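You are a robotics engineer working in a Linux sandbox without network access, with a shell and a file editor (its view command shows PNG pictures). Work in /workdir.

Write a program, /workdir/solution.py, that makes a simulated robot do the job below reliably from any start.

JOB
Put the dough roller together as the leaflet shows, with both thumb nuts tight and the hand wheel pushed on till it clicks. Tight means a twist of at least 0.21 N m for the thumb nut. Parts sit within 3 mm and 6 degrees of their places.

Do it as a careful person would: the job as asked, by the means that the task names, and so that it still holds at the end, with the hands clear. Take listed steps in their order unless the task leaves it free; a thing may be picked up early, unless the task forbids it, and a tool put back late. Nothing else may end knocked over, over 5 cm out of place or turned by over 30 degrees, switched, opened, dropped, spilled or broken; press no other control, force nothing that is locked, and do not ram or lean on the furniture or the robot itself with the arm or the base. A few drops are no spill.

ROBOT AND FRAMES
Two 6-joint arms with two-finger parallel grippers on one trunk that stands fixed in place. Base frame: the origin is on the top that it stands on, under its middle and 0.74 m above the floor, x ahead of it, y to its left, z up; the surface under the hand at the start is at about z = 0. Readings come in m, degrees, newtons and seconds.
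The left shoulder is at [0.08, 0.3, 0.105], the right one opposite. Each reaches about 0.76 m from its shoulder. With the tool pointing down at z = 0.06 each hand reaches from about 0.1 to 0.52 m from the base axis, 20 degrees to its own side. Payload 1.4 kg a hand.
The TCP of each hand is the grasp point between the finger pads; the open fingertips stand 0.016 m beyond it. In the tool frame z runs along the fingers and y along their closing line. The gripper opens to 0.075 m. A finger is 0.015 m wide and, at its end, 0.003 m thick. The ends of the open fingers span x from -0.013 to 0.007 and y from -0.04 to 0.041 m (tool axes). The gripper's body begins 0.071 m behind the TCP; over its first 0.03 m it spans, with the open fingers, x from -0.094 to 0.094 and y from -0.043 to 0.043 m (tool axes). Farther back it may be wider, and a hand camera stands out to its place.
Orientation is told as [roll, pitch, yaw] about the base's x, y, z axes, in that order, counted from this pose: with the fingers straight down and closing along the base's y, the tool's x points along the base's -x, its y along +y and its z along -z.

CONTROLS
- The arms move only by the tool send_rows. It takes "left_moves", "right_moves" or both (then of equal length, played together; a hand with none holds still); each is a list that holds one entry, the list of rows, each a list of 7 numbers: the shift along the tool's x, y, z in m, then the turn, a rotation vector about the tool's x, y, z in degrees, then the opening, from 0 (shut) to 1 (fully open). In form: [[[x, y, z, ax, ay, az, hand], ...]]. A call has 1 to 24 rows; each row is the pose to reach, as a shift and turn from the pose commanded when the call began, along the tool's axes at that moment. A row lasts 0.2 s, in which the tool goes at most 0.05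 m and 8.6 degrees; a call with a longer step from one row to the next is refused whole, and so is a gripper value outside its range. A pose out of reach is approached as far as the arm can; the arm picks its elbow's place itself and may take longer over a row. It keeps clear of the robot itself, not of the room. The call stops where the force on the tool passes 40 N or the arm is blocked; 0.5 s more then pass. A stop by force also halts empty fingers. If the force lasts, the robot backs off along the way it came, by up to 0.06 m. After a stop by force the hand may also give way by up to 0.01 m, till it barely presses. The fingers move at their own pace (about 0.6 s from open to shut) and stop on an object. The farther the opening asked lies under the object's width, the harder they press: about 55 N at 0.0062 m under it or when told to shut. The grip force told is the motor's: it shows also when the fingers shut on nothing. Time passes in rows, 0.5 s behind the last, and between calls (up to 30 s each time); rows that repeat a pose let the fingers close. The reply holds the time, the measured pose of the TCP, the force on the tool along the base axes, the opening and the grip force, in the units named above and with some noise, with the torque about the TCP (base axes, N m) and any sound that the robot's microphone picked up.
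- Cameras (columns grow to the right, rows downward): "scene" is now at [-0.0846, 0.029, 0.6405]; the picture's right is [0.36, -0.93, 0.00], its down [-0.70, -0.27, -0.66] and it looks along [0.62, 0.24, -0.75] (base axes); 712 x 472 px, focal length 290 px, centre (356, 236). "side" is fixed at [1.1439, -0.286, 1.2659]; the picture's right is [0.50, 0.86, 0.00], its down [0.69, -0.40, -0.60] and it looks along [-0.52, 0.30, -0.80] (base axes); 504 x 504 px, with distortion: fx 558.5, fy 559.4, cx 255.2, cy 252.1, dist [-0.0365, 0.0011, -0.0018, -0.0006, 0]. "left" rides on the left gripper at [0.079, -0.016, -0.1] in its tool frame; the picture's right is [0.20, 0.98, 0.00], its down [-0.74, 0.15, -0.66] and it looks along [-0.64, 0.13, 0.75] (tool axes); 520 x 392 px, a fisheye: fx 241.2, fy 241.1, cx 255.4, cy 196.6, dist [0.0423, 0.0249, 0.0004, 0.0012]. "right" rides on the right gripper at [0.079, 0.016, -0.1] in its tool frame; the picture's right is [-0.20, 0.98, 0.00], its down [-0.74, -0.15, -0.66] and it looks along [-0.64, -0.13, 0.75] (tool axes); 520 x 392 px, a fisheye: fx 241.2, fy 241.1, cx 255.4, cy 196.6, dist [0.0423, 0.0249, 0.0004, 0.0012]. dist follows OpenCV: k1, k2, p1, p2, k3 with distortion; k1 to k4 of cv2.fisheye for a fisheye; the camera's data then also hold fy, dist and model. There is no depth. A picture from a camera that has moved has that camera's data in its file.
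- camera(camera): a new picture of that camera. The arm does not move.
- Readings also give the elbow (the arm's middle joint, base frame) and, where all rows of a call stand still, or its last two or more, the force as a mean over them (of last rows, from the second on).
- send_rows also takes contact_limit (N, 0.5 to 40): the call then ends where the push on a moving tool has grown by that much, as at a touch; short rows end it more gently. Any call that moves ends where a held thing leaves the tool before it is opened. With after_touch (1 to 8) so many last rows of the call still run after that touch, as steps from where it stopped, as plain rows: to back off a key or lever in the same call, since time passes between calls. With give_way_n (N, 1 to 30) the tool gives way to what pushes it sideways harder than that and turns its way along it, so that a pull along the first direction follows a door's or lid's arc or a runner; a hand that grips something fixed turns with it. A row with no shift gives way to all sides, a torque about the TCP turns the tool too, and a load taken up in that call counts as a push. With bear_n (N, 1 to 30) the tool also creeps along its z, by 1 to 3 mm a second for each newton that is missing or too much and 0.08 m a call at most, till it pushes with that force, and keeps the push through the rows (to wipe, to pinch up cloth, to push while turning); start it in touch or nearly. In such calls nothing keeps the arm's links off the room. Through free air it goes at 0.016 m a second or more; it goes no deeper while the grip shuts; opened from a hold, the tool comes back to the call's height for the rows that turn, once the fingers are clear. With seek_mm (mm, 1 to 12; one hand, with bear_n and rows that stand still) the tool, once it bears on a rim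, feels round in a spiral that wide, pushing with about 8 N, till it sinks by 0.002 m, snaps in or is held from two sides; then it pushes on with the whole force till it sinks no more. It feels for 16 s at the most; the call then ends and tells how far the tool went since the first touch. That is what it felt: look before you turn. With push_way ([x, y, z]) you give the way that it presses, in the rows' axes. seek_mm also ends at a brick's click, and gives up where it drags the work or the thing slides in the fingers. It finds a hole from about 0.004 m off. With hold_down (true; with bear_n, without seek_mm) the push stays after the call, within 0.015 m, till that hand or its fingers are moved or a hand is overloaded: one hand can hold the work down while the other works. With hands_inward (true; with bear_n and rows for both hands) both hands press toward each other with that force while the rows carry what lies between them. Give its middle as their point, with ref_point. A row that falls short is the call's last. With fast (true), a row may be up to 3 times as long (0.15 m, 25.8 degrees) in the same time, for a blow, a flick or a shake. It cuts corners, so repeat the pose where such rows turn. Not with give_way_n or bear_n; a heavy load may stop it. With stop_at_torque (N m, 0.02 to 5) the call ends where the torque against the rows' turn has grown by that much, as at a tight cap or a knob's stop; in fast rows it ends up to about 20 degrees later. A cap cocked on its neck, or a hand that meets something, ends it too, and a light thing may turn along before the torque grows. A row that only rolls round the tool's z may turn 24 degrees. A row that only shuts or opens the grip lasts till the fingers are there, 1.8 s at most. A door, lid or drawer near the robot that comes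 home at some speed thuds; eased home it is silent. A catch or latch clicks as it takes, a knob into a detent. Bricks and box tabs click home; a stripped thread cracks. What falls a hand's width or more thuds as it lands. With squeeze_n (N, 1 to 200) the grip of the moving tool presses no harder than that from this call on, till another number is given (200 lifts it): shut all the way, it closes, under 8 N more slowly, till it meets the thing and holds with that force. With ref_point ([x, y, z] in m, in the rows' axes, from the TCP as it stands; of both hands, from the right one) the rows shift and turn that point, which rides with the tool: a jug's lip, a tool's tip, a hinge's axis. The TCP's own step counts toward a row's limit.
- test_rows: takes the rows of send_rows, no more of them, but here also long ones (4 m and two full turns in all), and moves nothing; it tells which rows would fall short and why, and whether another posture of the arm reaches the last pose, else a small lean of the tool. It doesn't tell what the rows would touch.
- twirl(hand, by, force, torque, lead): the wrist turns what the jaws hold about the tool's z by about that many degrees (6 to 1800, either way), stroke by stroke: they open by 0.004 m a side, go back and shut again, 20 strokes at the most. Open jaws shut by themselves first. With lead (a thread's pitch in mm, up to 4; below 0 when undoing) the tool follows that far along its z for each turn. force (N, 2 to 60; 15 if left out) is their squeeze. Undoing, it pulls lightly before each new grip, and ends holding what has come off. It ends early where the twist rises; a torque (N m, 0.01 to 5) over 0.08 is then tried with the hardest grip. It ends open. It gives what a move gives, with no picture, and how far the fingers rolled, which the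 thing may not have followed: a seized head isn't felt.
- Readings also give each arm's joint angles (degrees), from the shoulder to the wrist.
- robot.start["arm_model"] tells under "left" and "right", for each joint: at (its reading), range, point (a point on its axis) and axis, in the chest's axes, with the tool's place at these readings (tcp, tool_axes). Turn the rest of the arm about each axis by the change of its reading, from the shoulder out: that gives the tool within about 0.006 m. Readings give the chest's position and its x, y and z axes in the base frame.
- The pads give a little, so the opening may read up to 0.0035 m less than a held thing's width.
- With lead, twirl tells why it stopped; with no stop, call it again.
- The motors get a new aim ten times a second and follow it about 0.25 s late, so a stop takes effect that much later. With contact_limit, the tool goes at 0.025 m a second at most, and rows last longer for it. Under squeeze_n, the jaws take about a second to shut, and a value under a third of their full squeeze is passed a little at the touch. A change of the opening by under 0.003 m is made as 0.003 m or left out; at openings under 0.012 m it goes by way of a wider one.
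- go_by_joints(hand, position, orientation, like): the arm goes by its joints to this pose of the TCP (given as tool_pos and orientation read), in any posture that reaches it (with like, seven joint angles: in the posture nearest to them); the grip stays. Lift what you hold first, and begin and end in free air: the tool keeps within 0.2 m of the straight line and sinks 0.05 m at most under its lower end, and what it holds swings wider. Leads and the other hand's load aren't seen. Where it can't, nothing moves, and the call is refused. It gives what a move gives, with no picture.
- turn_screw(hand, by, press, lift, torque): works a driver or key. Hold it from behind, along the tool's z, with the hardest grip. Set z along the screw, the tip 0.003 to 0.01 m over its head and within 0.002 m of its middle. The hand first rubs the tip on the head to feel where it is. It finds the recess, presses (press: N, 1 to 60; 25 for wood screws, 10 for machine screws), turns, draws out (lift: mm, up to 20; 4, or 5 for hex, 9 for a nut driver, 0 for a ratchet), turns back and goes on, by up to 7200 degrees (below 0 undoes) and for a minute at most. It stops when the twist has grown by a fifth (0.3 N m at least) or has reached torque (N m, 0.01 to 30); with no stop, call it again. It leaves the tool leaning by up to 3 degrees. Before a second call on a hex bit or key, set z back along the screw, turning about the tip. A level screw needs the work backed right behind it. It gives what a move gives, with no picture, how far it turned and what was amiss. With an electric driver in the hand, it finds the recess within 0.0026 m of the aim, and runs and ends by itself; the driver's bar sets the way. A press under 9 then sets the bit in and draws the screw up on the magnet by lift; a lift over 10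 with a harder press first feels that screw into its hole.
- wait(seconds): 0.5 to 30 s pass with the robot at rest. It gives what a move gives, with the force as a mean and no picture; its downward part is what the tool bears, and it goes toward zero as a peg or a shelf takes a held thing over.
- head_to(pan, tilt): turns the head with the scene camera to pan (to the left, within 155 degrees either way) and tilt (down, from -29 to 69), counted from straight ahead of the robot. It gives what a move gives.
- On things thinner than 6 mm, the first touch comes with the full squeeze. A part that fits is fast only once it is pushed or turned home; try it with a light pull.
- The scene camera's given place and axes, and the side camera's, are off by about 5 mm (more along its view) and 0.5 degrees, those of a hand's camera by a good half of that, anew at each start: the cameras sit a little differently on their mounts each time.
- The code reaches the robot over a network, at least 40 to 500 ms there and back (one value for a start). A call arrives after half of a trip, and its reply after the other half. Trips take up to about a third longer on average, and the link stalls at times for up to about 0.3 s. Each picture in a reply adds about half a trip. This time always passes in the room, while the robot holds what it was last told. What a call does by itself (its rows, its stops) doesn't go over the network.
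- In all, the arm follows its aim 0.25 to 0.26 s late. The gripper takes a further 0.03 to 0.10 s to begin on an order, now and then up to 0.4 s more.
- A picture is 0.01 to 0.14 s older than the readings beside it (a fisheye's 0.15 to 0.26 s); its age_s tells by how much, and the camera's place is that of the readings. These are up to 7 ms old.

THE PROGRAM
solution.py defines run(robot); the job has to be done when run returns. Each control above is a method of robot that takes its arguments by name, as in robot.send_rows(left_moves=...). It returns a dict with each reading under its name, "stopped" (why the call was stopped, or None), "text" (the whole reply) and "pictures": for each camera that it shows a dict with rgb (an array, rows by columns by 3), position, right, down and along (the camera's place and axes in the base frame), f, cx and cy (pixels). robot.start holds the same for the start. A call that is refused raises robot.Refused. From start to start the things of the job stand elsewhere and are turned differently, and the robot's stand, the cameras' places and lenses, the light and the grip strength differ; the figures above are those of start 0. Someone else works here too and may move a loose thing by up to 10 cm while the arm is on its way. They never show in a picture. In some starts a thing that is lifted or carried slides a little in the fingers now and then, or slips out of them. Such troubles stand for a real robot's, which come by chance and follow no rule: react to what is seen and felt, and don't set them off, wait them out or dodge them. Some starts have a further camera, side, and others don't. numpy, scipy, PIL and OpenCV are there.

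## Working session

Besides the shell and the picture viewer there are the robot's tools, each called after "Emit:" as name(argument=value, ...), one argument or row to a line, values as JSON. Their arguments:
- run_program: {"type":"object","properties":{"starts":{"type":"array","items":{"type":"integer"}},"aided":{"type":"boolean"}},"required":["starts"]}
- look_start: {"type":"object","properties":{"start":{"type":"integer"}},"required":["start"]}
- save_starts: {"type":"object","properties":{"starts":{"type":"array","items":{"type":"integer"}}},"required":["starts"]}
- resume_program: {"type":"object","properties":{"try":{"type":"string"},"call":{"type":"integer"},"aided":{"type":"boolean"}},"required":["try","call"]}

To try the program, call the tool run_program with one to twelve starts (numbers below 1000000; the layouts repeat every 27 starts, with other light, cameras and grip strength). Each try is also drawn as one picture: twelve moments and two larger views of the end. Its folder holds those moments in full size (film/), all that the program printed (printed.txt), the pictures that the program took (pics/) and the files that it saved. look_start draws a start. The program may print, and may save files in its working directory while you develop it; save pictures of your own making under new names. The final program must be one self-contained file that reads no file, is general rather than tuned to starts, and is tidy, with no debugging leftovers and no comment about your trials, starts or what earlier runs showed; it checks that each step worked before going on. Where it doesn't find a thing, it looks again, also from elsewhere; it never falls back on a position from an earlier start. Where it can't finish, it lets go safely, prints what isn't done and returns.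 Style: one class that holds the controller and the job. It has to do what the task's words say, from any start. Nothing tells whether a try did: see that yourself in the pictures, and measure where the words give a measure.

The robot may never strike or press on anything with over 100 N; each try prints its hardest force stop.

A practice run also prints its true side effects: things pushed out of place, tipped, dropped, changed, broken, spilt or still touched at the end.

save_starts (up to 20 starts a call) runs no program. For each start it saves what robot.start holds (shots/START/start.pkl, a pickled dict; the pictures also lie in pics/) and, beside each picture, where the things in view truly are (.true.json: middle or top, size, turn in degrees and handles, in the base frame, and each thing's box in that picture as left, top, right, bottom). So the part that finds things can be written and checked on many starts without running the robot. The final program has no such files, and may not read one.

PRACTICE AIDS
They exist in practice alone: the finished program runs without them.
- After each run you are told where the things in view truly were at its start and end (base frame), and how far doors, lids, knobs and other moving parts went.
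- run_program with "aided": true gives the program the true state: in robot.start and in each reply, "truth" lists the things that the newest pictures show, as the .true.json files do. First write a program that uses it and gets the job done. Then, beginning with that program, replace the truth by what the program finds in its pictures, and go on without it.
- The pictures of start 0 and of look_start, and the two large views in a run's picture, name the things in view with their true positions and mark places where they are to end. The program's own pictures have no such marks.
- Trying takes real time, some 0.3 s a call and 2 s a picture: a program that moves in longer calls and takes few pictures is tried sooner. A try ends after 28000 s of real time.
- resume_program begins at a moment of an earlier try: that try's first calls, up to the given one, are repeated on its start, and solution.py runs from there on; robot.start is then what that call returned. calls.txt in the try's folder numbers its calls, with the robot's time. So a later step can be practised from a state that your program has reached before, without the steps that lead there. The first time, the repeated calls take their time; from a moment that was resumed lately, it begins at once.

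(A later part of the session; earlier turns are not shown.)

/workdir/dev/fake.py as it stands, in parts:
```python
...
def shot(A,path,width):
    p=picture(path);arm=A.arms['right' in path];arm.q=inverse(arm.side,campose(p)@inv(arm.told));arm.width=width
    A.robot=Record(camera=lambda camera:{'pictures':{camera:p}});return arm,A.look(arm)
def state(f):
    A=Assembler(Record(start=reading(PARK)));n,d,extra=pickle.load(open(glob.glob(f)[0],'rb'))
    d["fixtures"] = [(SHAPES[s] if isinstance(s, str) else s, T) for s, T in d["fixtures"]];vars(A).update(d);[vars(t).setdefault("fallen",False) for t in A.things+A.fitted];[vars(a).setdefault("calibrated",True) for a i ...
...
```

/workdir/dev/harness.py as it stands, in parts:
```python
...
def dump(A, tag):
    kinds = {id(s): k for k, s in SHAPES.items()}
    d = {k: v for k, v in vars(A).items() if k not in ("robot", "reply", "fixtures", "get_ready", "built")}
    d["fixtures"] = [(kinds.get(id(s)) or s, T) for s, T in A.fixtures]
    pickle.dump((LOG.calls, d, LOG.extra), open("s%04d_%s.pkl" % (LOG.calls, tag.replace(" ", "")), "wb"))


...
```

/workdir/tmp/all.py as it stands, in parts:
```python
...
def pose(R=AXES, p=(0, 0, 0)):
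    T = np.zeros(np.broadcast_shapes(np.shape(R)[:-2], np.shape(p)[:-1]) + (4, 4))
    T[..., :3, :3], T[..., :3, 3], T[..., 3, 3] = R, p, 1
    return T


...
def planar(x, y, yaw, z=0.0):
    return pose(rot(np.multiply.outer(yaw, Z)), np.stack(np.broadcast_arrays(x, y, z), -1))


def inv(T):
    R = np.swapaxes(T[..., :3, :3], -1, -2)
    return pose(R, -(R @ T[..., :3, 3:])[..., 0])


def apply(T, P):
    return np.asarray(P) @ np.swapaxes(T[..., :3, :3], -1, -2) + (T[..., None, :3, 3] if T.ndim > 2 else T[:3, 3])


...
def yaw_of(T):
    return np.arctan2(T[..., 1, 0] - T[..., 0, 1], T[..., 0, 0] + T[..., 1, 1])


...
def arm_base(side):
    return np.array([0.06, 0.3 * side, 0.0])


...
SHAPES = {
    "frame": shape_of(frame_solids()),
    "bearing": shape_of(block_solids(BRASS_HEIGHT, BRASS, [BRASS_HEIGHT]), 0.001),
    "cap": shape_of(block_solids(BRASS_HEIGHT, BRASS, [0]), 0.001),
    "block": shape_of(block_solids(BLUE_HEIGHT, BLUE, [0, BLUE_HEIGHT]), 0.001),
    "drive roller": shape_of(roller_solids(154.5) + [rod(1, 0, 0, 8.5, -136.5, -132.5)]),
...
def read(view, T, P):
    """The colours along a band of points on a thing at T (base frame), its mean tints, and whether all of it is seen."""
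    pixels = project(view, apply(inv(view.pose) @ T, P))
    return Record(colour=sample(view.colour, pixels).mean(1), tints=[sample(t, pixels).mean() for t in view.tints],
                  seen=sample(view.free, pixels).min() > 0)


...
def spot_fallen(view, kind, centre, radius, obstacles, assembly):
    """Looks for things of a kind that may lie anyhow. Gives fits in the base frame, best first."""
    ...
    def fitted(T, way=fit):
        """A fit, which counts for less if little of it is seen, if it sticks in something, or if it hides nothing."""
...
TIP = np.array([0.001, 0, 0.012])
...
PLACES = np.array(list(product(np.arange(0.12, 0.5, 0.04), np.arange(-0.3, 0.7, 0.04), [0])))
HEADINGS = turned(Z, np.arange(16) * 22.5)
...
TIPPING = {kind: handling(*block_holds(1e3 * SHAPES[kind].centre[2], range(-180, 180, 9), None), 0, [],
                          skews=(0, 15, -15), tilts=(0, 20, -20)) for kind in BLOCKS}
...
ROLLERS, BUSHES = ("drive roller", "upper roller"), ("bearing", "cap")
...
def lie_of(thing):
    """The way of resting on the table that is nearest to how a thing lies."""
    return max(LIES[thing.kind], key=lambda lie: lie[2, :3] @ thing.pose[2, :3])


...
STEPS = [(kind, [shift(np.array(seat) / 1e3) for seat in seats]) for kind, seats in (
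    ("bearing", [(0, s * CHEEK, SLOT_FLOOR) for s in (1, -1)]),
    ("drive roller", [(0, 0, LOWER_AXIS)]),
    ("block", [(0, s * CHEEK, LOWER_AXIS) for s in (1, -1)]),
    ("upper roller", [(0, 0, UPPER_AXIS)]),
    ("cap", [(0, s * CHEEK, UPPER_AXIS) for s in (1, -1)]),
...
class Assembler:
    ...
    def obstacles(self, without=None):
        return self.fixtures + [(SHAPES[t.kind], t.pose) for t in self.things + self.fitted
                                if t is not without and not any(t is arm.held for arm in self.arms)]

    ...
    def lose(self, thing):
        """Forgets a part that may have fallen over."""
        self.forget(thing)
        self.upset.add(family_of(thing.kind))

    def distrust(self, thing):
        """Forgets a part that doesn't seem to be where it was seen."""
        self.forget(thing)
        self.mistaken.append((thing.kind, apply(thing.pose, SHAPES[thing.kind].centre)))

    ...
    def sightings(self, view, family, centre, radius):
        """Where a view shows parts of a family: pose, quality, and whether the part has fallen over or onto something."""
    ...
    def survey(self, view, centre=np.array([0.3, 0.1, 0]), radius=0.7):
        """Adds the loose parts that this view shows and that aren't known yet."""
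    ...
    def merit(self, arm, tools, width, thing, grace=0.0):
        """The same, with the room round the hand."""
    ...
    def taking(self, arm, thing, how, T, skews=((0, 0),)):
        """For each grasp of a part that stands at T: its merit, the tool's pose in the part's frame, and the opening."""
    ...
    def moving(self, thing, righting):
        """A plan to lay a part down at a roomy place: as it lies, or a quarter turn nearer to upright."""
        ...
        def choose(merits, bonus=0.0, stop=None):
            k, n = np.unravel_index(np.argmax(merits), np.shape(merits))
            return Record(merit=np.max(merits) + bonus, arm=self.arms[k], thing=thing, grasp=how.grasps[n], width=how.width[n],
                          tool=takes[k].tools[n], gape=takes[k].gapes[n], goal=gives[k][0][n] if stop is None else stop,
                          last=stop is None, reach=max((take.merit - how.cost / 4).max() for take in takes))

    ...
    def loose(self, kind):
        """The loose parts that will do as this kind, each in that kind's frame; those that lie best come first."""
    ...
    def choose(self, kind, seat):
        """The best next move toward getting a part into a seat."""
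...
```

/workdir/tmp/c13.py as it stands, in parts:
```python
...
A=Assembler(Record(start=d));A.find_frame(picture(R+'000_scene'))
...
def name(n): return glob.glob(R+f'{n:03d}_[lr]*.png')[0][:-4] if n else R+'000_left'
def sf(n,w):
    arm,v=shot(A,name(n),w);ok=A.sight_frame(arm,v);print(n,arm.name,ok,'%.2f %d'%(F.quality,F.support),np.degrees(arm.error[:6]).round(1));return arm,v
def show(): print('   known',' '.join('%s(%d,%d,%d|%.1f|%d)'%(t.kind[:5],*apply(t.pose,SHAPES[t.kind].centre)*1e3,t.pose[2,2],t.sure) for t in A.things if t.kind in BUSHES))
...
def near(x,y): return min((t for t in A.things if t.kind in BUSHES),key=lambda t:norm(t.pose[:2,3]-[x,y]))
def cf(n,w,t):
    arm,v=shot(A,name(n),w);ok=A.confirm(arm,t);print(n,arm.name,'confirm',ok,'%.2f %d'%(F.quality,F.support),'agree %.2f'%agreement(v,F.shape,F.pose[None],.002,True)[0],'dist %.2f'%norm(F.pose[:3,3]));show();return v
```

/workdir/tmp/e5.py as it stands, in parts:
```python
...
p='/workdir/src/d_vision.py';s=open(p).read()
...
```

View /workdir/tmp/m.jpg

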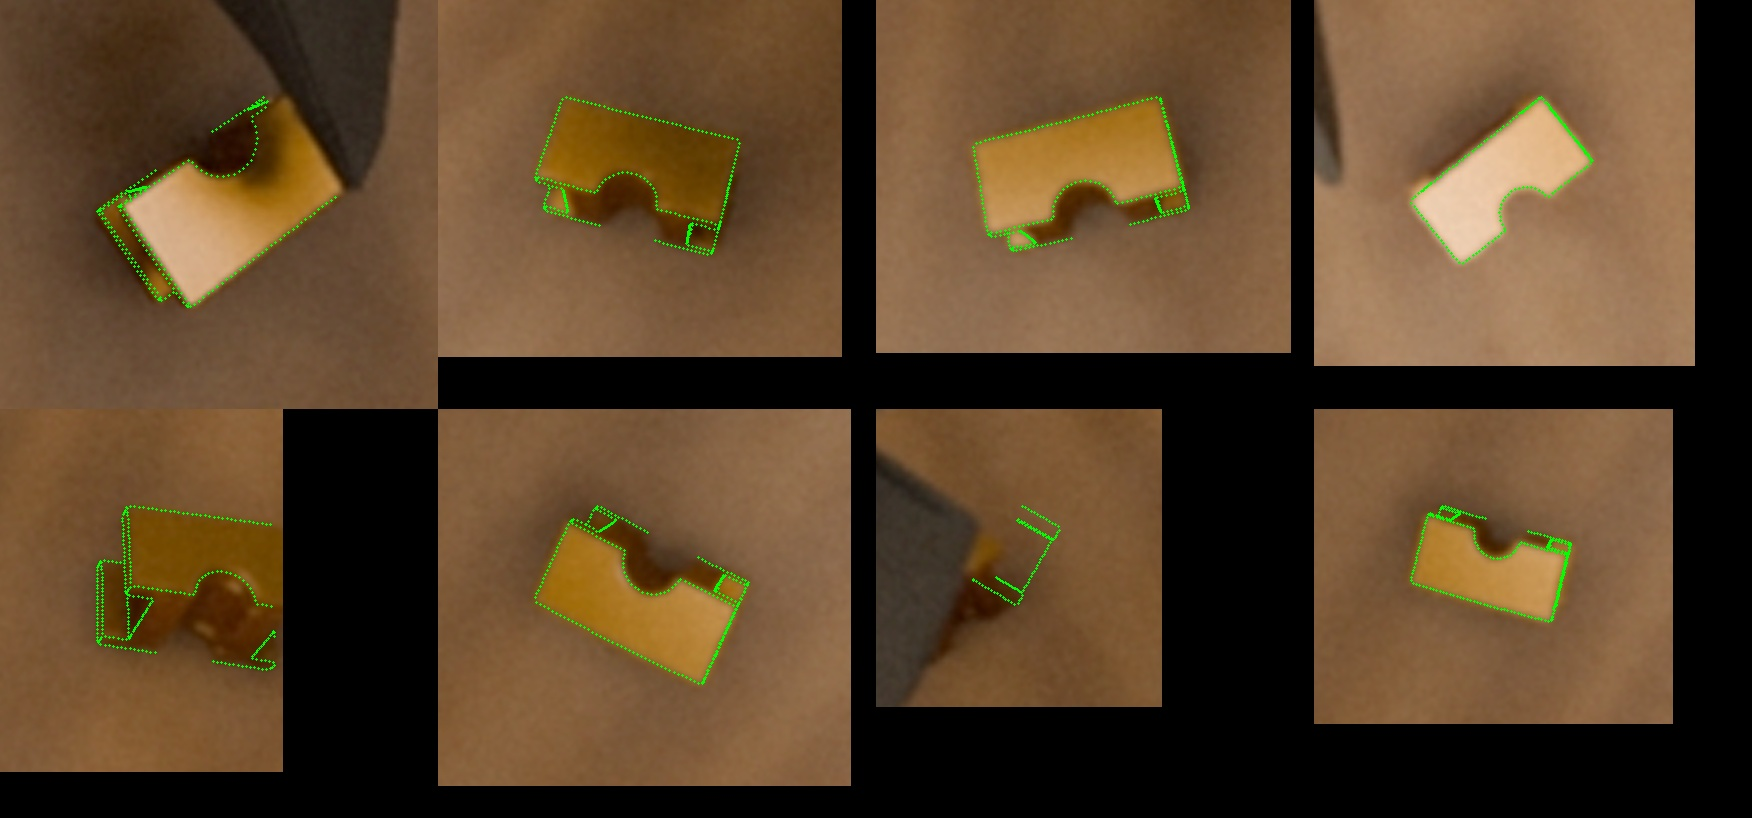

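View /workdir/tmp/m2.jpg

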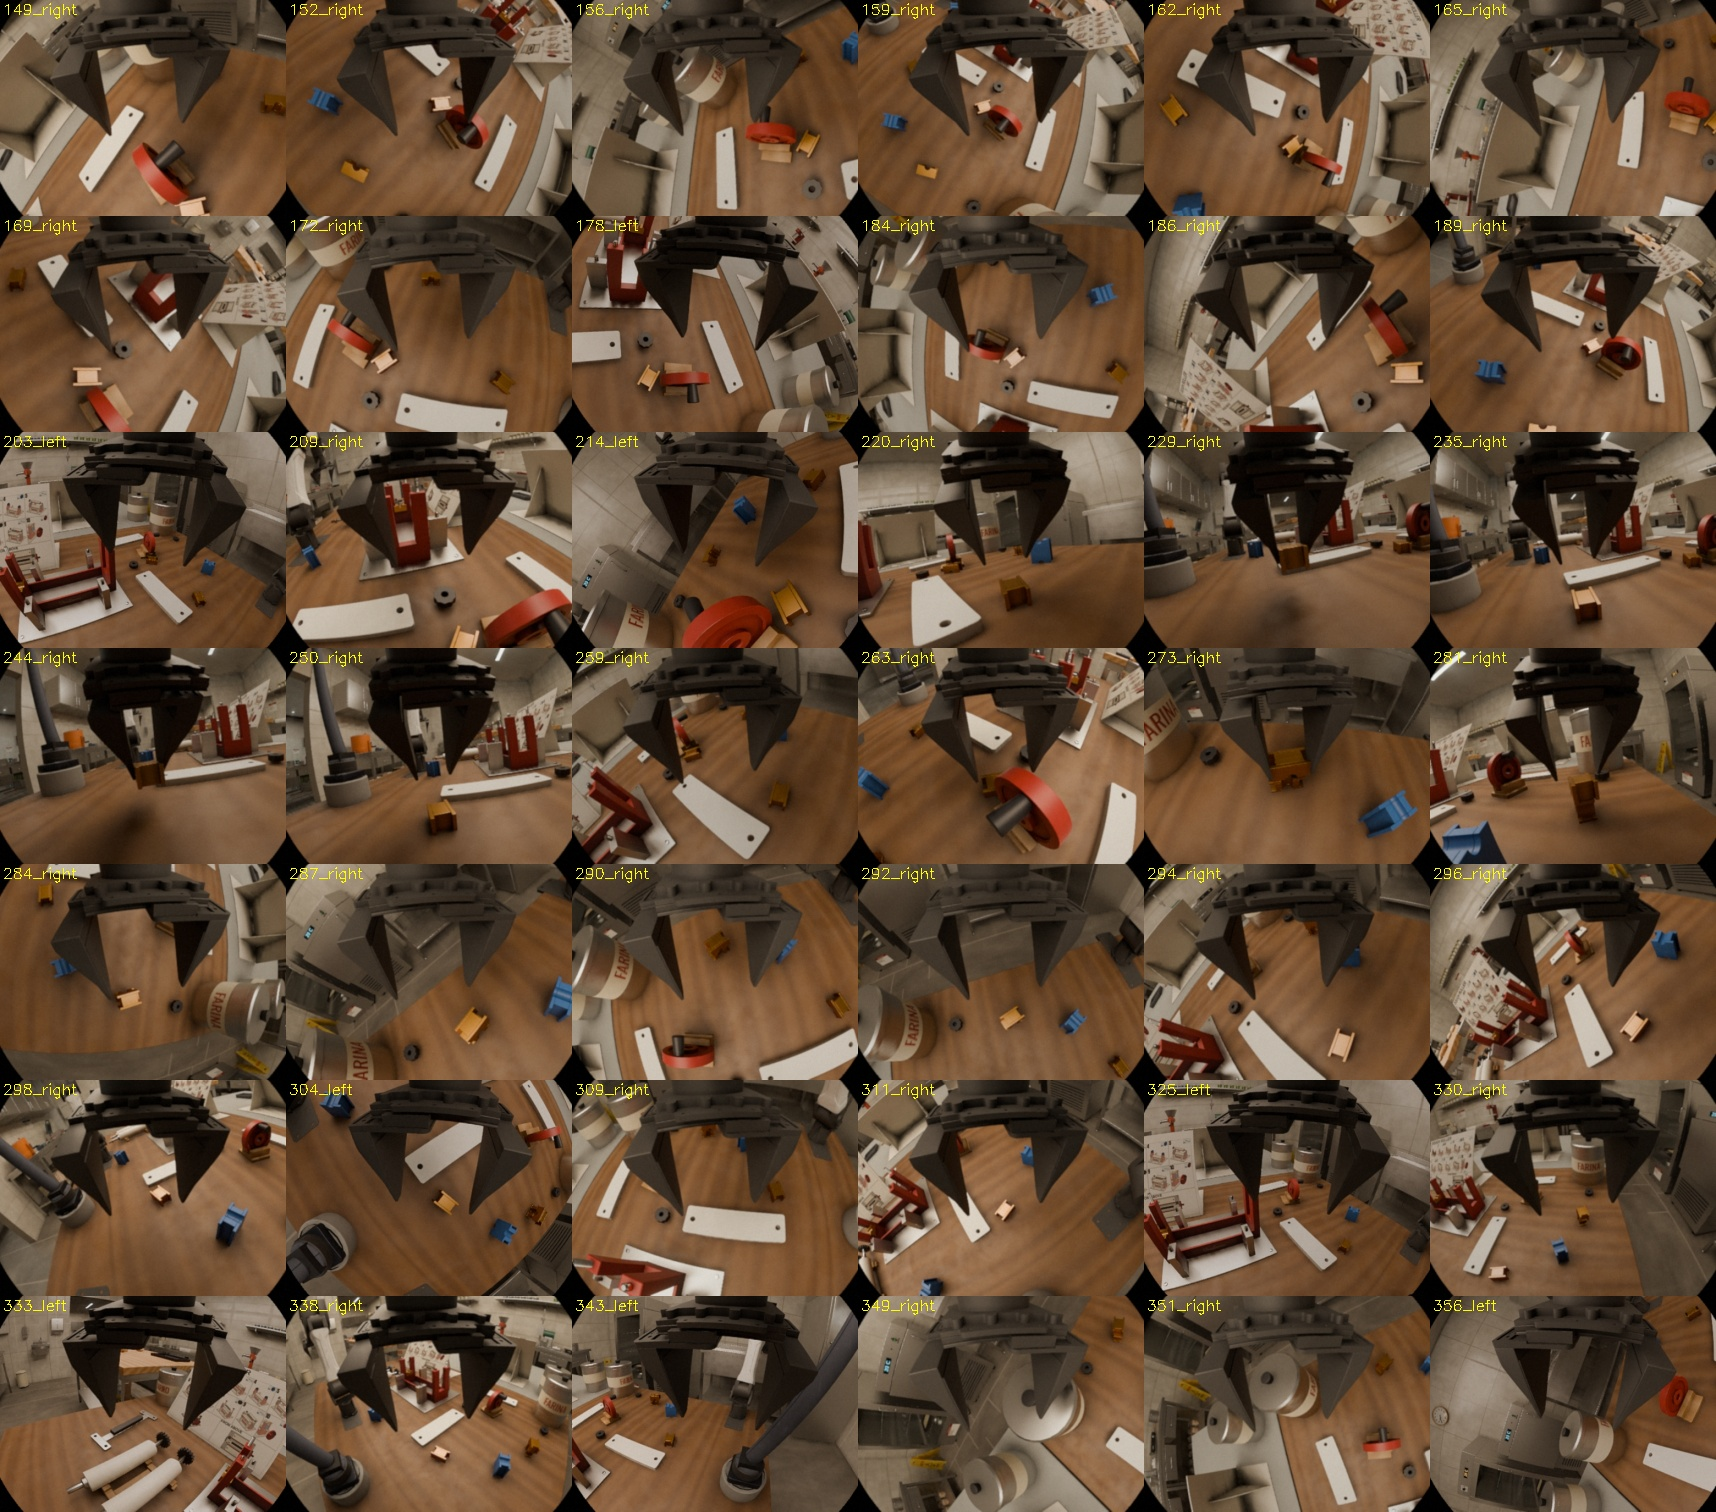

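```bash
cd /workdir && cat > tmp/c15.py <<'EOF'
exec(open('tmp/c13.py').read())
cf(36,.075,near(.356,-.136));cf(38,.075,near(.209,-.128));cf(41,.041,near(.209,-.128))
for n in (52,54,59): sf(n,.025)
sf(75,.075)
cf(79,.041,near(.356,-.136))
for t in [t for t in A.things if t.kind=='bearing']: A.lose(t)
A.fitted.append(Record(kind='bearing',pose=A.frame@STEPS[0][1][0]))
def sv(n,c):
    arm,v=sf(n,.075)
    for T,q,fallen in A.sightings(v,BUSHES,c,.25): print('      sighting q %.2f'%q,fallen,(apply(T,SHAPES['bearing'].centre)*1e3).round(),T[2,:3].round(2))
    A.survey(v,c,.25);show()
sv(99,np.array([.38,-.1,0]))
A.loose('bearing')
cf(105,.075,near(.344,-.035));cf(108,.075,near(.219,-.038));cf(111,.075,near(.43,-.023))
t=near(.344,-.035);cf(117,.057,t)
arm,v=shot(A,name(141),.075)
f=spot_fallen(v,'bearing',np.array([.417,-.223,0]),.25,A.obstacles(),(A.built,A.frame))[0]
t.pose=f.pose;g=t.pose@inv(lie_of(t));t.pose=planar(.402,-.222,yaw_of(g))@lie_of(t);t.sure=False;t.fallen=False
cf(136,.075,t)
A.distrust(t) if any(t is x for x in A.things) else None
c=np.array([.402,-.222,0])
sv(141,c);cf(144,.075,near(.402,-.222));sv(146,c);cf(149,.075,A.things[-1]);sv(152,np.array([.46,-.07,0]))
EOF
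python3 tmp/c15.py
```

```text
0 left True 0.77 1673 [ 1.2 -1.7  1.2 -3.5 -1.2 -0.5]
9 right False 0.61 459 [0. 0. 0. 0. 0. 0.]
12 right False 0.56 232 [0. 0. 0. 0. 0. 0.]
14 right False 0.66 228 [0. 0. 0. 0. 0. 0.]
17 right False 0.65 349 [0. 0. 0. 0. 0. 0.]
   known cap(344,-35,9|1.0|0) cap(219,-38,9|1.0|0) beari(356,-136,9|1.0|0) beari(209,-128,9|1.0|0)
36 left confirm True 0.92 160 agree 0.96 dist 0.19
   known cap(344,-35,9|1.0|0) cap(219,-38,9|1.0|0) beari(356,-143,10|1.0|1) beari(209,-128,9|1.0|0)
38 left confirm True 0.88 138 agree 0.86 dist 0.19
   known cap(344,-35,9|1.0|0) cap(219,-38,9|1.0|0) beari(356,-143,10|1.0|1) beari(211,-132,10|1.0|1)
41 left confirm True 0.94 186 agree 0.86 dist 0.18
   known cap(344,-35,9|1.0|0) cap(219,-38,9|1.0|0) beari(356,-143,10|1.0|1) beari(212,-132,10|1.0|1)
52 left True 0.84 1265 [ 1.4 -1.   0.6 -3.5 -1.3 -0.2]
54 left True 0.80 1187 [ 1.4 -0.9  0.5 -3.5 -1.3 -0.2]
59 left True 0.81 1212 [ 1.4 -0.9  0.5 -3.5 -1.3 -0.2]
75 left True 0.83 1356 [ 1.4 -0.9  0.5 -3.6 -1.3 -0.2]
79 left confirm True 0.78 160 agree 0.80 dist 0.18
   known cap(344,-35,9|1.0|0) cap(219,-38,9|1.0|0) beari(360,-142,11|1.0|1) beari(212,-132,10|1.0|1)
99 right True 0.72 515 [ 0.9  0.5  0.3  2.  -2.8  1.6]
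      sighting q 0.86 False [339. -46.  12.] [-0.  0.  1.]
      sighting q 0.80 False [430. -24.   9.] [ 0. -0.  1.]
      sighting q 0.78 True [425. -25.  18.] [-0.01 -0.04 -1.  ]
   known cap(344,-35,9|1.0|0) cap(219,-38,9|1.0|0) cap(430,-23,9|1.0|0)
105 left confirm True 0.84 138 agree 0.96 dist 0.17
   known cap(343,-40,10|1.0|1) beari(219,-38,9|-1.0|0) beari(430,-23,9|-1.0|0)
108 left confirm True 0.91 149 agree 0.96 dist 0.17
   known cap(343,-40,10|1.0|1) cap(218,-44,9|1.0|1) beari(430,-23,9|-1.0|0)
111 left confirm True 0.91 193 agree 0.97 dist 0.16
   known cap(343,-40,10|1.0|1) cap(218,-44,9|1.0|1) cap(432,-20,10|1.0|1)
117 right confirm True 0.83 156 agree 0.68 dist 0.16
   known cap(338,-46,9|1.0|1) cap(218,-44,9|1.0|1) cap(432,-20,10|1.0|1)
136 left confirm False 0.61 98 agree 0.87 dist 0.19
   known cap(218,-44,9|1.0|1) cap(432,-20,10|1.0|1)
141 right False 0.00 0 [ 0.8  0.5 -0.1  2.2 -2.6  1.4]
      sighting q 0.76 True [ 403. -224.    9.] [-0.03 -1.   -0.04]
   known cap(218,-44,9|1.0|1) cap(432,-20,10|1.0|1) beari(403,-224,9|-0.0|1)
144 right confirm True 0.90 136 agree 0.99 dist 0.22
   known cap(218,-44,9|1.0|1) cap(432,-20,10|1.0|1) beari(402,-223,9|-0.0|1)
146 right False 0.03 6 [ 0.7  0.5 -0.1  2.2 -2.6  1.4]
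      sighting q 0.70 True [460. -81.  36.] [0.02 0.9  0.44]
   known cap(218,-44,9|1.0|1) cap(432,-20,10|1.0|1) beari(402,-223,9|-0.0|1)
149 right confirm True 0.71 95 agree 0.96 dist 0.26
   known cap(218,-44,9|1.0|1) cap(432,-20,10|1.0|1) beari(404,-223,9|-0.0|1)
152 right False 0.16 31 [ 0.7  0.5 -0.1  2.2 -2.6  1.4]
      sighting q 0.82 True [ 407. -219.   16.] [-0.03 -1.   -0.02]
      sighting q 0.76 False [428. -25.  10.] [ 0. -0.  1.]
   known cap(218,-44,9|1.0|1) cap(432,-20,10|1.0|1) beari(404,-223,9|-0.0|1)
```

```bash
cd /workdir && sed -n 104,135p runs/049_start162/calls.txt | tr '\n' ';'; python3 - <<'EOF'
s=open('tmp/c15.py').read()
s=s[:s.index("sv(141,c)")]+'''
on_table = [T[:2, 3] for shape, T in A.obstacles() if shape is not SHAPES["tin"]]+[arm_base(arm.side)[:2] for arm in A.arms]
A.places = PLACES[Delaunay(on_table).find_simplex(PLACES[:, :2]) >= 0]
print([(T[:2,3]*1e3).round() for s,T in A.fixtures])
for n in (141,144):
    sv(n,c);t0=time.time();p=A.choose('bearing',STEPS[0][1][1]);print(p.arm.name,p.thing.kind,p.thing.pose[:3,3],p.merit,p.reach,p.goal[:3,3],p.goal[2,:3],time.time()-t0)
    pickle.dump((0,{k:v for k,v in vars(A).items() if k not in('robot','reply')},None),open(f'tmp/s162_{n}.pkl','wb'))
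    A.distrust(p.thing)
'''
open('tmp/c16.py','w').write(s)
EOF
python3 tmp/c16.py | tail -12
```

```text
104 269.7 s send_rows;105 274.9 s send_rows;106 275.2 s camera;107 281.6 s send_rows;108 286.8 s send_rows;109 292.0 s send_rows;110 292.4 s camera;111 298.4 s send_rows;112 298.8 s camera;113 305.5 s send_rows;114 305.8 s camera;115 316.7 s send_rows;116 317.0 s camera;117 323.8 s send_rows;118 326.2 s send_rows;119 326.5 s camera;120 336.4 s send_rows;121 338.8 s send_rows;122 339.1 s camera;123 347.7 s send_rows;124 350.1 s send_rows;125 350.4 s camera;126 357.7 s send_rows;127 357.9 s camera;128 367.1 s send_rows;129 370.1 s send_rows;130 370.4 s camera;131 380.0 s send_rows;132 382.1 s send_rows;133 382.4 s camera;134 388.9 s send_rows;135 392.1 s send_rows;   known cap(338,-46,9|1.0|1) cap(218,-44,9|1.0|1) cap(432,-20,10|1.0|1)
136 left confirm False 0.61 98 agree 0.87 dist 0.19
   known cap(218,-44,9|1.0|1) cap(432,-20,10|1.0|1)
[array([378., 266.]), array([0., 0.]), array([ 660., -214.]), array([498., 509.])]
141 right False 0.00 0 [ 0.8  0.5 -0.1  2.2 -2.6  1.4]
      sighting q 0.76 True [ 403. -224.    9.] [-0.03 -1.   -0.04]
   known cap(218,-44,9|1.0|1) cap(432,-20,10|1.0|1) beari(403,-224,9|-0.0|1)
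left bearing [ 0.4067 -0.2336  0.0095] -inf -1.01 [ 0.12    0.02   -0.0002] [0. 0. 1.] 0.5994586944580078
144 right False 0.00 0 [ 0.8  0.5 -0.1  2.2 -2.6  1.4]
      sighting q 0.85 True [ 403. -223.   10.] [-0.01 -1.   -0.03]
   known beari(218,-44,9|-1.0|1) beari(432,-20,10|-1.0|1) beari(402,-222,9|-0.0|1)
left bearing [ 0.4061 -0.2322  0.0102] -inf -1.01 [ 0.12    0.02   -0.0002] [0. 0. 1.] 0.6399998664855957
```

```bash
cd /workdir && cat > tmp/c17.py <<'EOF'
exec(open('dev/fake.py').read())
A,_=state('tmp/s162_144.pkl');t=A.things[-1];how=TIPPING['bearing']
_plan=A.plan
def plan(thing,how,gives):
    for arm,(stops,m) in zip(A.arms,gives):
        take=A.taking(arm,thing,how,thing.pose,how.skews)
        print(arm.name,'place',stops[0][:3,3],'gives',np.isfinite(m).sum(),m.max(),'takes',np.isfinite(take.merit).sum(),take.merit.max())
        for n in np.flatnonzero(np.isfinite(m)|np.isfinite(take.merit)):
            if abs(how.grasps[n][0,1])>.5: print('    ',n,how.grasps[n][:3,2].round(2),how.grasps[n][:3,1].round(),(apply(how.grasps[n],TIP)*1e3).round(),'give %.1f take %.1f'%(m[n],take.merit[n]))
    st,room=A.stops(thing,HEADINGS@lie_of(thing));print(len(st),np.unique(st[::16,:2,3].round(2),axis=0).tolist())
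    return _plan(thing,how,gives)
A.plan=plan
print(t.pose);p=A.moving(t,True);print(p.merit)
EOF
python3 tmp/c17.py
```

```text
[[ 0.9341 -0.0011 -0.3569  0.4061]
 [ 0.3567 -0.0376  0.9335 -0.2322]
 [-0.0145 -0.9993 -0.0348  0.0102]
 [ 0.      0.      0.      1.    ]]
left place [ 0.12    0.02   -0.0002] gives 54 -0.0 takes 4 -0.10429059460802671
     97 [-0.   -0.45 -0.89] [-1.  0. -0.] [ 0. -9. 10.] give -1.1 take -inf
     98 [-0.   -0.31 -0.95] [-1.  0.  0.] [ 0. -9. 10.] give -1.0 take -inf
     99 [-0.   -0.16 -0.99] [-1.  0.  0.] [ 0. -9. 10.] give -1.0 take -inf
     100 [ 0.  0. -1.] [-1.  0.  0.] [ 0. -9. 10.] give -1.1 take -inf
     101 [ 0.    0.16 -0.99] [-1.  0.  0.] [ 0. -9. 10.] give -1.2 take -inf
     102 [ 0.    0.31 -0.95] [-1.  0.  0.] [ 0. -9. 10.] give -1.9 take -inf
     103 [ 0.    0.45 -0.89] [-1.  0.  0.] [ 0. -9. 10.] give -1.0 take -inf
     104 [ 0.    0.59 -0.81] [-1.  0.  0.] [ 0. -9. 10.] give -1.0 take -inf
     105 [ 0.    0.71 -0.71] [-1.  0.  0.] [ 0. -9. 10.] give -1.0 take -inf
     134 [ 0.    0.81 -0.59] [ 1. -0. -0.] [ 0. -9. 10.] give -inf take -2.6
     135 [ 0.    0.71 -0.71] [ 1. -0.  0.] [ 0. -9. 10.] give -inf take -0.1
     136 [ 0.    0.59 -0.81] [ 1. -0.  0.] [ 0. -9. 10.] give -inf take -2.9
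     137 [ 0.    0.45 -0.89] [ 1. -0. -0.] [ 0. -9. 10.] give -1.3 take -inf
     138 [ 0.    0.31 -0.95] [ 1. -0.  0.] [ 0. -9. 10.] give -1.0 take -inf
     139 [ 0.    0.16 -0.99] [ 1. -0.  0.] [ 0. -9. 10.] give -1.0 take -inf
     140 [ 0.  0. -1.] [ 1. -0.  0.] [ 0. -9. 10.] give -1.0 take -inf
     141 [-0.   -0.16 -0.99] [ 1. -0.  0.] [ 0. -9. 10.] give -1.0 take -inf
     142 [-0.   -0.31 -0.95] [ 1. -0.  0.] [ 0. -9. 10.] give -1.0 take -inf
     143 [-0.   -0.45 -0.89] [ 1. -0.  0.] [ 0. -9. 10.] give -1.8 take -inf
     144 [-0.   -0.59 -0.81] [ 1. -0.  0.] [ 0. -9. 10.] give -1.0 take -inf
     145 [-0.   -0.71 -0.71] [ 1. -0.  0.] [ 0. -9. 10.] give -1.0 take -inf
     177 [-0.   -0.45 -0.89] [-1.  0. -0.] [ 0.  9. 10.] give -1.3 take -inf
     178 [-0.   -0.31 -0.95] [-1.  0.  0.] [ 0.  9. 10.] give -1.0 take -inf
     179 [-0.   -0.16 -0.99] [-1.  0.  0.] [ 0.  9. 10.] give -1.0 take -inf
     180 [ 0.  0. -1.] [-1.  0.  0.] [ 0.  9. 10.] give -1.0 take -inf
     181 [ 0.    0.16 -0.99] [-1.  0.  0.] [ 0.  9. 10.] give -1.0 take -inf
     182 [ 0.    0.31 -0.95] [-1.  0.  0.] [ 0.  9. 10.] give -1.0 take -inf
     183 [ 0.    0.45 -0.89] [-1.  0.  0.] [ 0.  9. 10.] give -1.8 take -inf
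     184 [ 0.    0.59 -0.81] [-1.  0.  0.] [ 0.  9. 10.] give -1.0 take -inf
     185 [ 0.    0.71 -0.71] [-1.  0.  0.] [ 0.  9. 10.] give -1.0 take -inf
     215 [ 0.    0.71 -0.71] [ 1. -0.  0.] [ 0.  9. 10.] give -inf take -1.9
     217 [ 0.    0.45 -0.89] [ 1. -0. -0.] [ 0.  9. 10.] give -1.1 take -inf
     218 [ 0.    0.31 -0.95] [ 1. -0.  0.] [ 0.  9. 10.] give -1.0 take -inf
     219 [ 0.    0.16 -0.99] [ 1. -0.  0.] [ 0.  9. 10.] give -1.0 take -inf
     220 [ 0.  0. -1.] [ 1. -0.  0.] [ 0.  9. 10.] give -1.1 take -inf
     221 [-0.   -0.16 -0.99] [ 1. -0.  0.] [ 0.  9. 10.] give -1.2 take -inf
     222 [-0.   -0.31 -0.95] [ 1. -0.  0.] [ 0.  9. 10.] give -1.9 take -inf
     223 [-0.   -0.45 -0.89] [ 1. -0.  0.] [ 0.  9. 10.] give -1.0 take -inf
     224 [-0.   -0.59 -0.81] [ 1. -0.  0.] [ 0.  9. 10.] give -1.0 take -inf
     225 [-0.   -0.71 -0.71] [ 1. -0.  0.] [ 0.  9. 10.] give -1.0 take -inf
right place [ 0.4    -0.22   -0.0002] gives 60 -0.0 takes 42 0.0
     96 [-0.   -0.59 -0.81] [-1.  0.  0.] [ 0. -9. 10.] give -1.1 take -inf
     97 [-0.   -0.45 -0.89] [-1.  0. -0.] [ 0. -9. 10.] give -1.0 take -inf
     98 [-0.   -0.31 -0.95] [-1.  0.  0.] [ 0. -9. 10.] give -1.0 take -inf
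     99 [-0.   -0.16 -0.99] [-1.  0.  0.] [ 0. -9. 10.] give -1.0 take -inf
     100 [ 0.  0. -1.] [-1.  0.  0.] [ 0. -9. 10.] give -1.0 take -inf
     101 [ 0.    0.16 -0.99] [-1.  0.  0.] [ 0. -9. 10.] give -1.0 take -inf
     102 [ 0.    0.31 -0.95] [-1.  0.  0.] [ 0. -9. 10.] give -1.0 take -inf
     103 [ 0.    0.45 -0.89] [-1.  0.  0.] [ 0. -9. 10.] give -1.0 take -inf
     104 [ 0.    0.59 -0.81] [-1.  0.  0.] [ 0. -9. 10.] give -1.0 take -inf
     105 [ 0.    0.71 -0.71] [-1.  0.  0.] [ 0. -9. 10.] give -1.0 take -inf
     106 [ 0.    0.81 -0.59] [-1.  0.  0.] [ 0. -9. 10.] give -inf take -0.1
     107 [ 0.    0.89 -0.45] [-1.  0.  0.] [ 0. -9. 10.] give -inf take -0.1
     108 [ 0.    0.95 -0.31] [-1.  0.  0.] [ 0. -9. 10.] give -inf take -0.0
     109 [ 0.    0.99 -0.16] [-1.  0. -0.] [ 0. -9. 10.] give -inf take 0.0
     110 [ 0.  1. -0.] [-1.  0.  0.] [ 0. -9. 10.] give -inf take 0.0
     111 [0.   0.99 0.16] [-1.  0.  0.] [ 0. -9. 10.] give -inf take 0.0
     112 [0.   0.95 0.31] [-1.  0. -0.] [ 0. -9. 10.] give -inf take 0.0
     113 [0.   0.89 0.45] [-1.  0. -0.] [ 0. -9. 10.] give -inf take 0.0
     114 [0.   0.81 0.59] [-1.  0.  0.] [ 0. -9. 10.] give -inf take -0.7
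     115 [0.   0.71 0.71] [-1.  0.  0.] [ 0. -9. 10.] give -inf take -1.1
     116 [0.   0.59 0.81] [-1.  0. -0.] [ 0. -9. 10.] give -inf take -1.5
     125 [0.   0.71 0.71] [ 1. -0.  0.] [ 0. -9. 10.] give -inf take -0.8
     126 [0.   0.81 0.59] [ 1. -0. -0.] [ 0. -9. 10.] give -inf take -0.0
     127 [0.   0.89 0.45] [ 1. -0.  0.] [ 0. -9. 10.] give -inf take 0.0
     128 [0.   0.95 0.31] [ 1. -0.  0.] [ 0. -9. 10.] give -inf take 0.0
     129 [0.   0.99 0.16] [ 1. -0. -0.] [ 0. -9. 10.] give -inf take 0.0
     130 [ 0.  1. -0.] [ 1. -0.  0.] [ 0. -9. 10.] give -inf take 0.0
     131 [ 0.    0.99 -0.16] [ 1. -0.  0.] [ 0. -9. 10.] give -inf take 0.0
     132 [ 0.    0.95 -0.31] [ 1. -0. -0.] [ 0. -9. 10.] give -inf take 0.0
     133 [ 0.    0.89 -0.45] [ 1. -0.  0.] [ 0. -9. 10.] give -inf take 0.0
     134 [ 0.    0.81 -0.59] [ 1. -0. -0.] [ 0. -9. 10.] give -inf take -0.0
     135 [ 0.    0.71 -0.71] [ 1. -0.  0.] [ 0. -9. 10.] give -inf take -0.1
     136 [ 0.    0.59 -0.81] [ 1. -0.  0.] [ 0. -9. 10.] give -1.1 take -3.2
     137 [ 0.    0.45 -0.89] [ 1. -0. -0.] [ 0. -9. 10.] give -1.0 take -inf
     138 [ 0.    0.31 -0.95] [ 1. -0.  0.] [ 0. -9. 10.] give -1.0 take -inf
     139 [ 0.    0.16 -0.99] [ 1. -0.  0.] [ 0. -9. 10.] give -1.0 take -inf
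     140 [ 0.  0. -1.] [ 1. -0.  0.] [ 0. -9. 10.] give -1.0 take -inf
     141 [-0.   -0.16 -0.99] [ 1. -0.  0.] [ 0. -9. 10.] give -1.0 take -inf
     142 [-0.   -0.31 -0.95] [ 1. -0.  0.] [ 0. -9. 10.] give -1.0 take -inf
     143 [-0.   -0.45 -0.89] [ 1. -0.  0.] [ 0. -9. 10.] give -1.0 take -inf
     144 [-0.   -0.59 -0.81] [ 1. -0.  0.] [ 0. -9. 10.] give -1.0 take -inf
     145 [-0.   -0.71 -0.71] [ 1. -0.  0.] [ 0. -9. 10.] give -1.0 take -inf
     176 [-0.   -0.59 -0.81] [-1.  0.  0.] [ 0.  9. 10.] give -1.1 take -inf
     177 [-0.   -0.45 -0.89] [-1.  0. -0.] [ 0.  9. 10.] give -1.0 take -inf
     178 [-0.   -0.31 -0.95] [-1.  0.  0.] [ 0.  9. 10.] give -1.0 take -inf
     179 [-0.   -0.16 -0.99] [-1.  0.  0.] [ 0.  9. 10.] give -1.0 take -inf
     180 [ 0.  0. -1.] [-1.  0.  0.] [ 0.  9. 10.] give -1.0 take -inf
     181 [ 0.    0.16 -0.99] [-1.  0.  0.] [ 0.  9. 10.] give -1.0 take -inf
     182 [ 0.    0.31 -0.95] [-1.  0.  0.] [ 0.  9. 10.] give -1.0 take -inf
     183 [ 0.    0.45 -0.89] [-1.  0.  0.] [ 0.  9. 10.] give -1.0 take -inf
     184 [ 0.    0.59 -0.81] [-1.  0.  0.] [ 0.  9. 10.] give -1.0 take -inf
     185 [ 0.    0.71 -0.71] [-1.  0.  0.] [ 0.  9. 10.] give -1.0 take -inf
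     187 [ 0.    0.89 -0.45] [-1.  0.  0.] [ 0.  9. 10.] give -inf take -2.1
     188 [ 0.    0.95 -0.31] [-1.  0.  0.] [ 0.  9. 10.] give -inf take -1.6
     189 [ 0.    0.99 -0.16] [-1.  0. -0.] [ 0.  9. 10.] give -inf take -1.2
     190 [ 0.  1. -0.] [-1.  0.  0.] [ 0.  9. 10.] give -inf take -0.8
     191 [0.   0.99 0.16] [-1.  0.  0.] [ 0.  9. 10.] give -inf take -0.9
     192 [0.   0.95 0.31] [-1.  0. -0.] [ 0.  9. 10.] give -inf take -1.0
     193 [0.   0.89 0.45] [-1.  0. -0.] [ 0.  9. 10.] give -inf take -1.3
     194 [0.   0.81 0.59] [-1.  0.  0.] [ 0.  9. 10.] give -inf take -2.3
     195 [0.   0.71 0.71] [-1.  0.  0.] [ 0.  9. 10.] give -inf take -2.8
     206 [0.   0.81 0.59] [ 1. -0. -0.] [ 0.  9. 10.] give -inf take -2.3
     207 [0.   0.89 0.45] [ 1. -0.  0.] [ 0.  9. 10.] give -inf take -1.9
     208 [0.   0.95 0.31] [ 1. -0.  0.] [ 0.  9. 10.] give -inf take -1.4
     209 [0.   0.99 0.16] [ 1. -0. -0.] [ 0.  9. 10.] give -inf take -1.0
     210 [ 0.  1. -0.] [ 1. -0.  0.] [ 0.  9. 10.] give -inf take -0.8
     211 [ 0.    0.99 -0.16] [ 1. -0.  0.] [ 0.  9. 10.] give -inf take -0.9
     212 [ 0.    0.95 -0.31] [ 1. -0. -0.] [ 0.  9. 10.] give -inf take -1.2
     213 [ 0.    0.89 -0.45] [ 1. -0.  0.] [ 0.  9. 10.] give -inf take -1.4
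     214 [ 0.    0.81 -0.59] [ 1. -0. -0.] [ 0.  9. 10.] give -inf take -1.7
     215 [ 0.    0.71 -0.71] [ 1. -0.  0.] [ 0.  9. 10.] give -inf take -1.9
     216 [ 0.    0.59 -0.81] [ 1. -0.  0.] [ 0.  9. 10.] give -1.1 take -inf
     217 [ 0.    0.45 -0.89] [ 1. -0. -0.] [ 0.  9. 10.] give -1.0 take -inf
     218 [ 0.    0.31 -0.95] [ 1. -0.  0.] [ 0.  9. 10.] give -1.0 take -inf
     219 [ 0.    0.16 -0.99] [ 1. -0.  0.] [ 0.  9. 10.] give -1.0 take -inf
     220 [ 0.  0. -1.] [ 1. -0.  0.] [ 0.  9. 10.] give -1.0 take -inf
     221 [-0.   -0.16 -0.99] [ 1. -0.  0.] [ 0.  9. 10.] give -1.0 take -inf
     222 [-0.   -0.31 -0.95] [ 1. -0.  0.] [ 0.  9. 10.] give -1.0 take -inf
     223 [-0.   -0.45 -0.89] [ 1. -0.  0.] [ 0.  9. 10.] give -1.0 take -inf
     224 [-0.   -0.59 -0.81] [ 1. -0.  0.] [ 0.  9. 10.] give -1.0 take -inf
     225 [-0.   -0.71 -0.71] [ 1. -0.  0.] [ 0.  9. 10.] give -1.0 take -inf
704 [[0.12, -0.11], [0.12, -0.07], [0.12, -0.03], [0.12, 0.01], [0.12, 0.05], [0.12, 0.09], [0.15, 0.14], [0.16, -0.15], [0.16, -0.11], [0.16, 0.11], [0.17, -0.06], [0.19, -0.19], [0.19, -0.15], [0.19, 0.19], [0.21, 0.14], [0.23, -0.26], [0.23, -0.22], [0.24, -0.09], [0.27, -0.06], [0.29, -0.26], [0.29, -0.1], [0.31, -0.1], [0.31, -0.06], [0.36, -0.21], [0.36, -0.01], [0.37, -0.14], [0.37, -0.1], [0.37, -0.06], [0.4, -0.23], [0.4, -0.19], [0.4, -0.15], [0.4, -0.11], [0.4, 0.55], [0.4, 0.59], [0.44, -0.21], [0.44, -0.17], [0.44, -0.13], [0.44, -0.09], [0.44, 0.47], [0.44, 0.51], [0.44, 0.55], [0.48, -0.19], [0.48, -0.15], [0.48, -0.11]]
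-inf
```

```bash
cd /workdir; wc -l src/*.py solution.py; diff -q solution.py tmp/solution_049.py; diff -rq src tmp/src_049; ls runs | tail -15
```

```text
   155 src/a_geom.py
   143 src/b_shape.py
   103 src/c_models.py
   398 src/d_vision.py
   160 src/e_hand.py
   354 src/f_control.py
   325 src/g_job.py
   474 src/h_work.py
  2112 solution.py
  4224 total
048_start26
048_start32
048_start64
049_start158
049_start159
049_start160
049_start162
049_start163
049_start164
049_start165
049_start166
049_start167
049_start168
049_start170
049_start172
```

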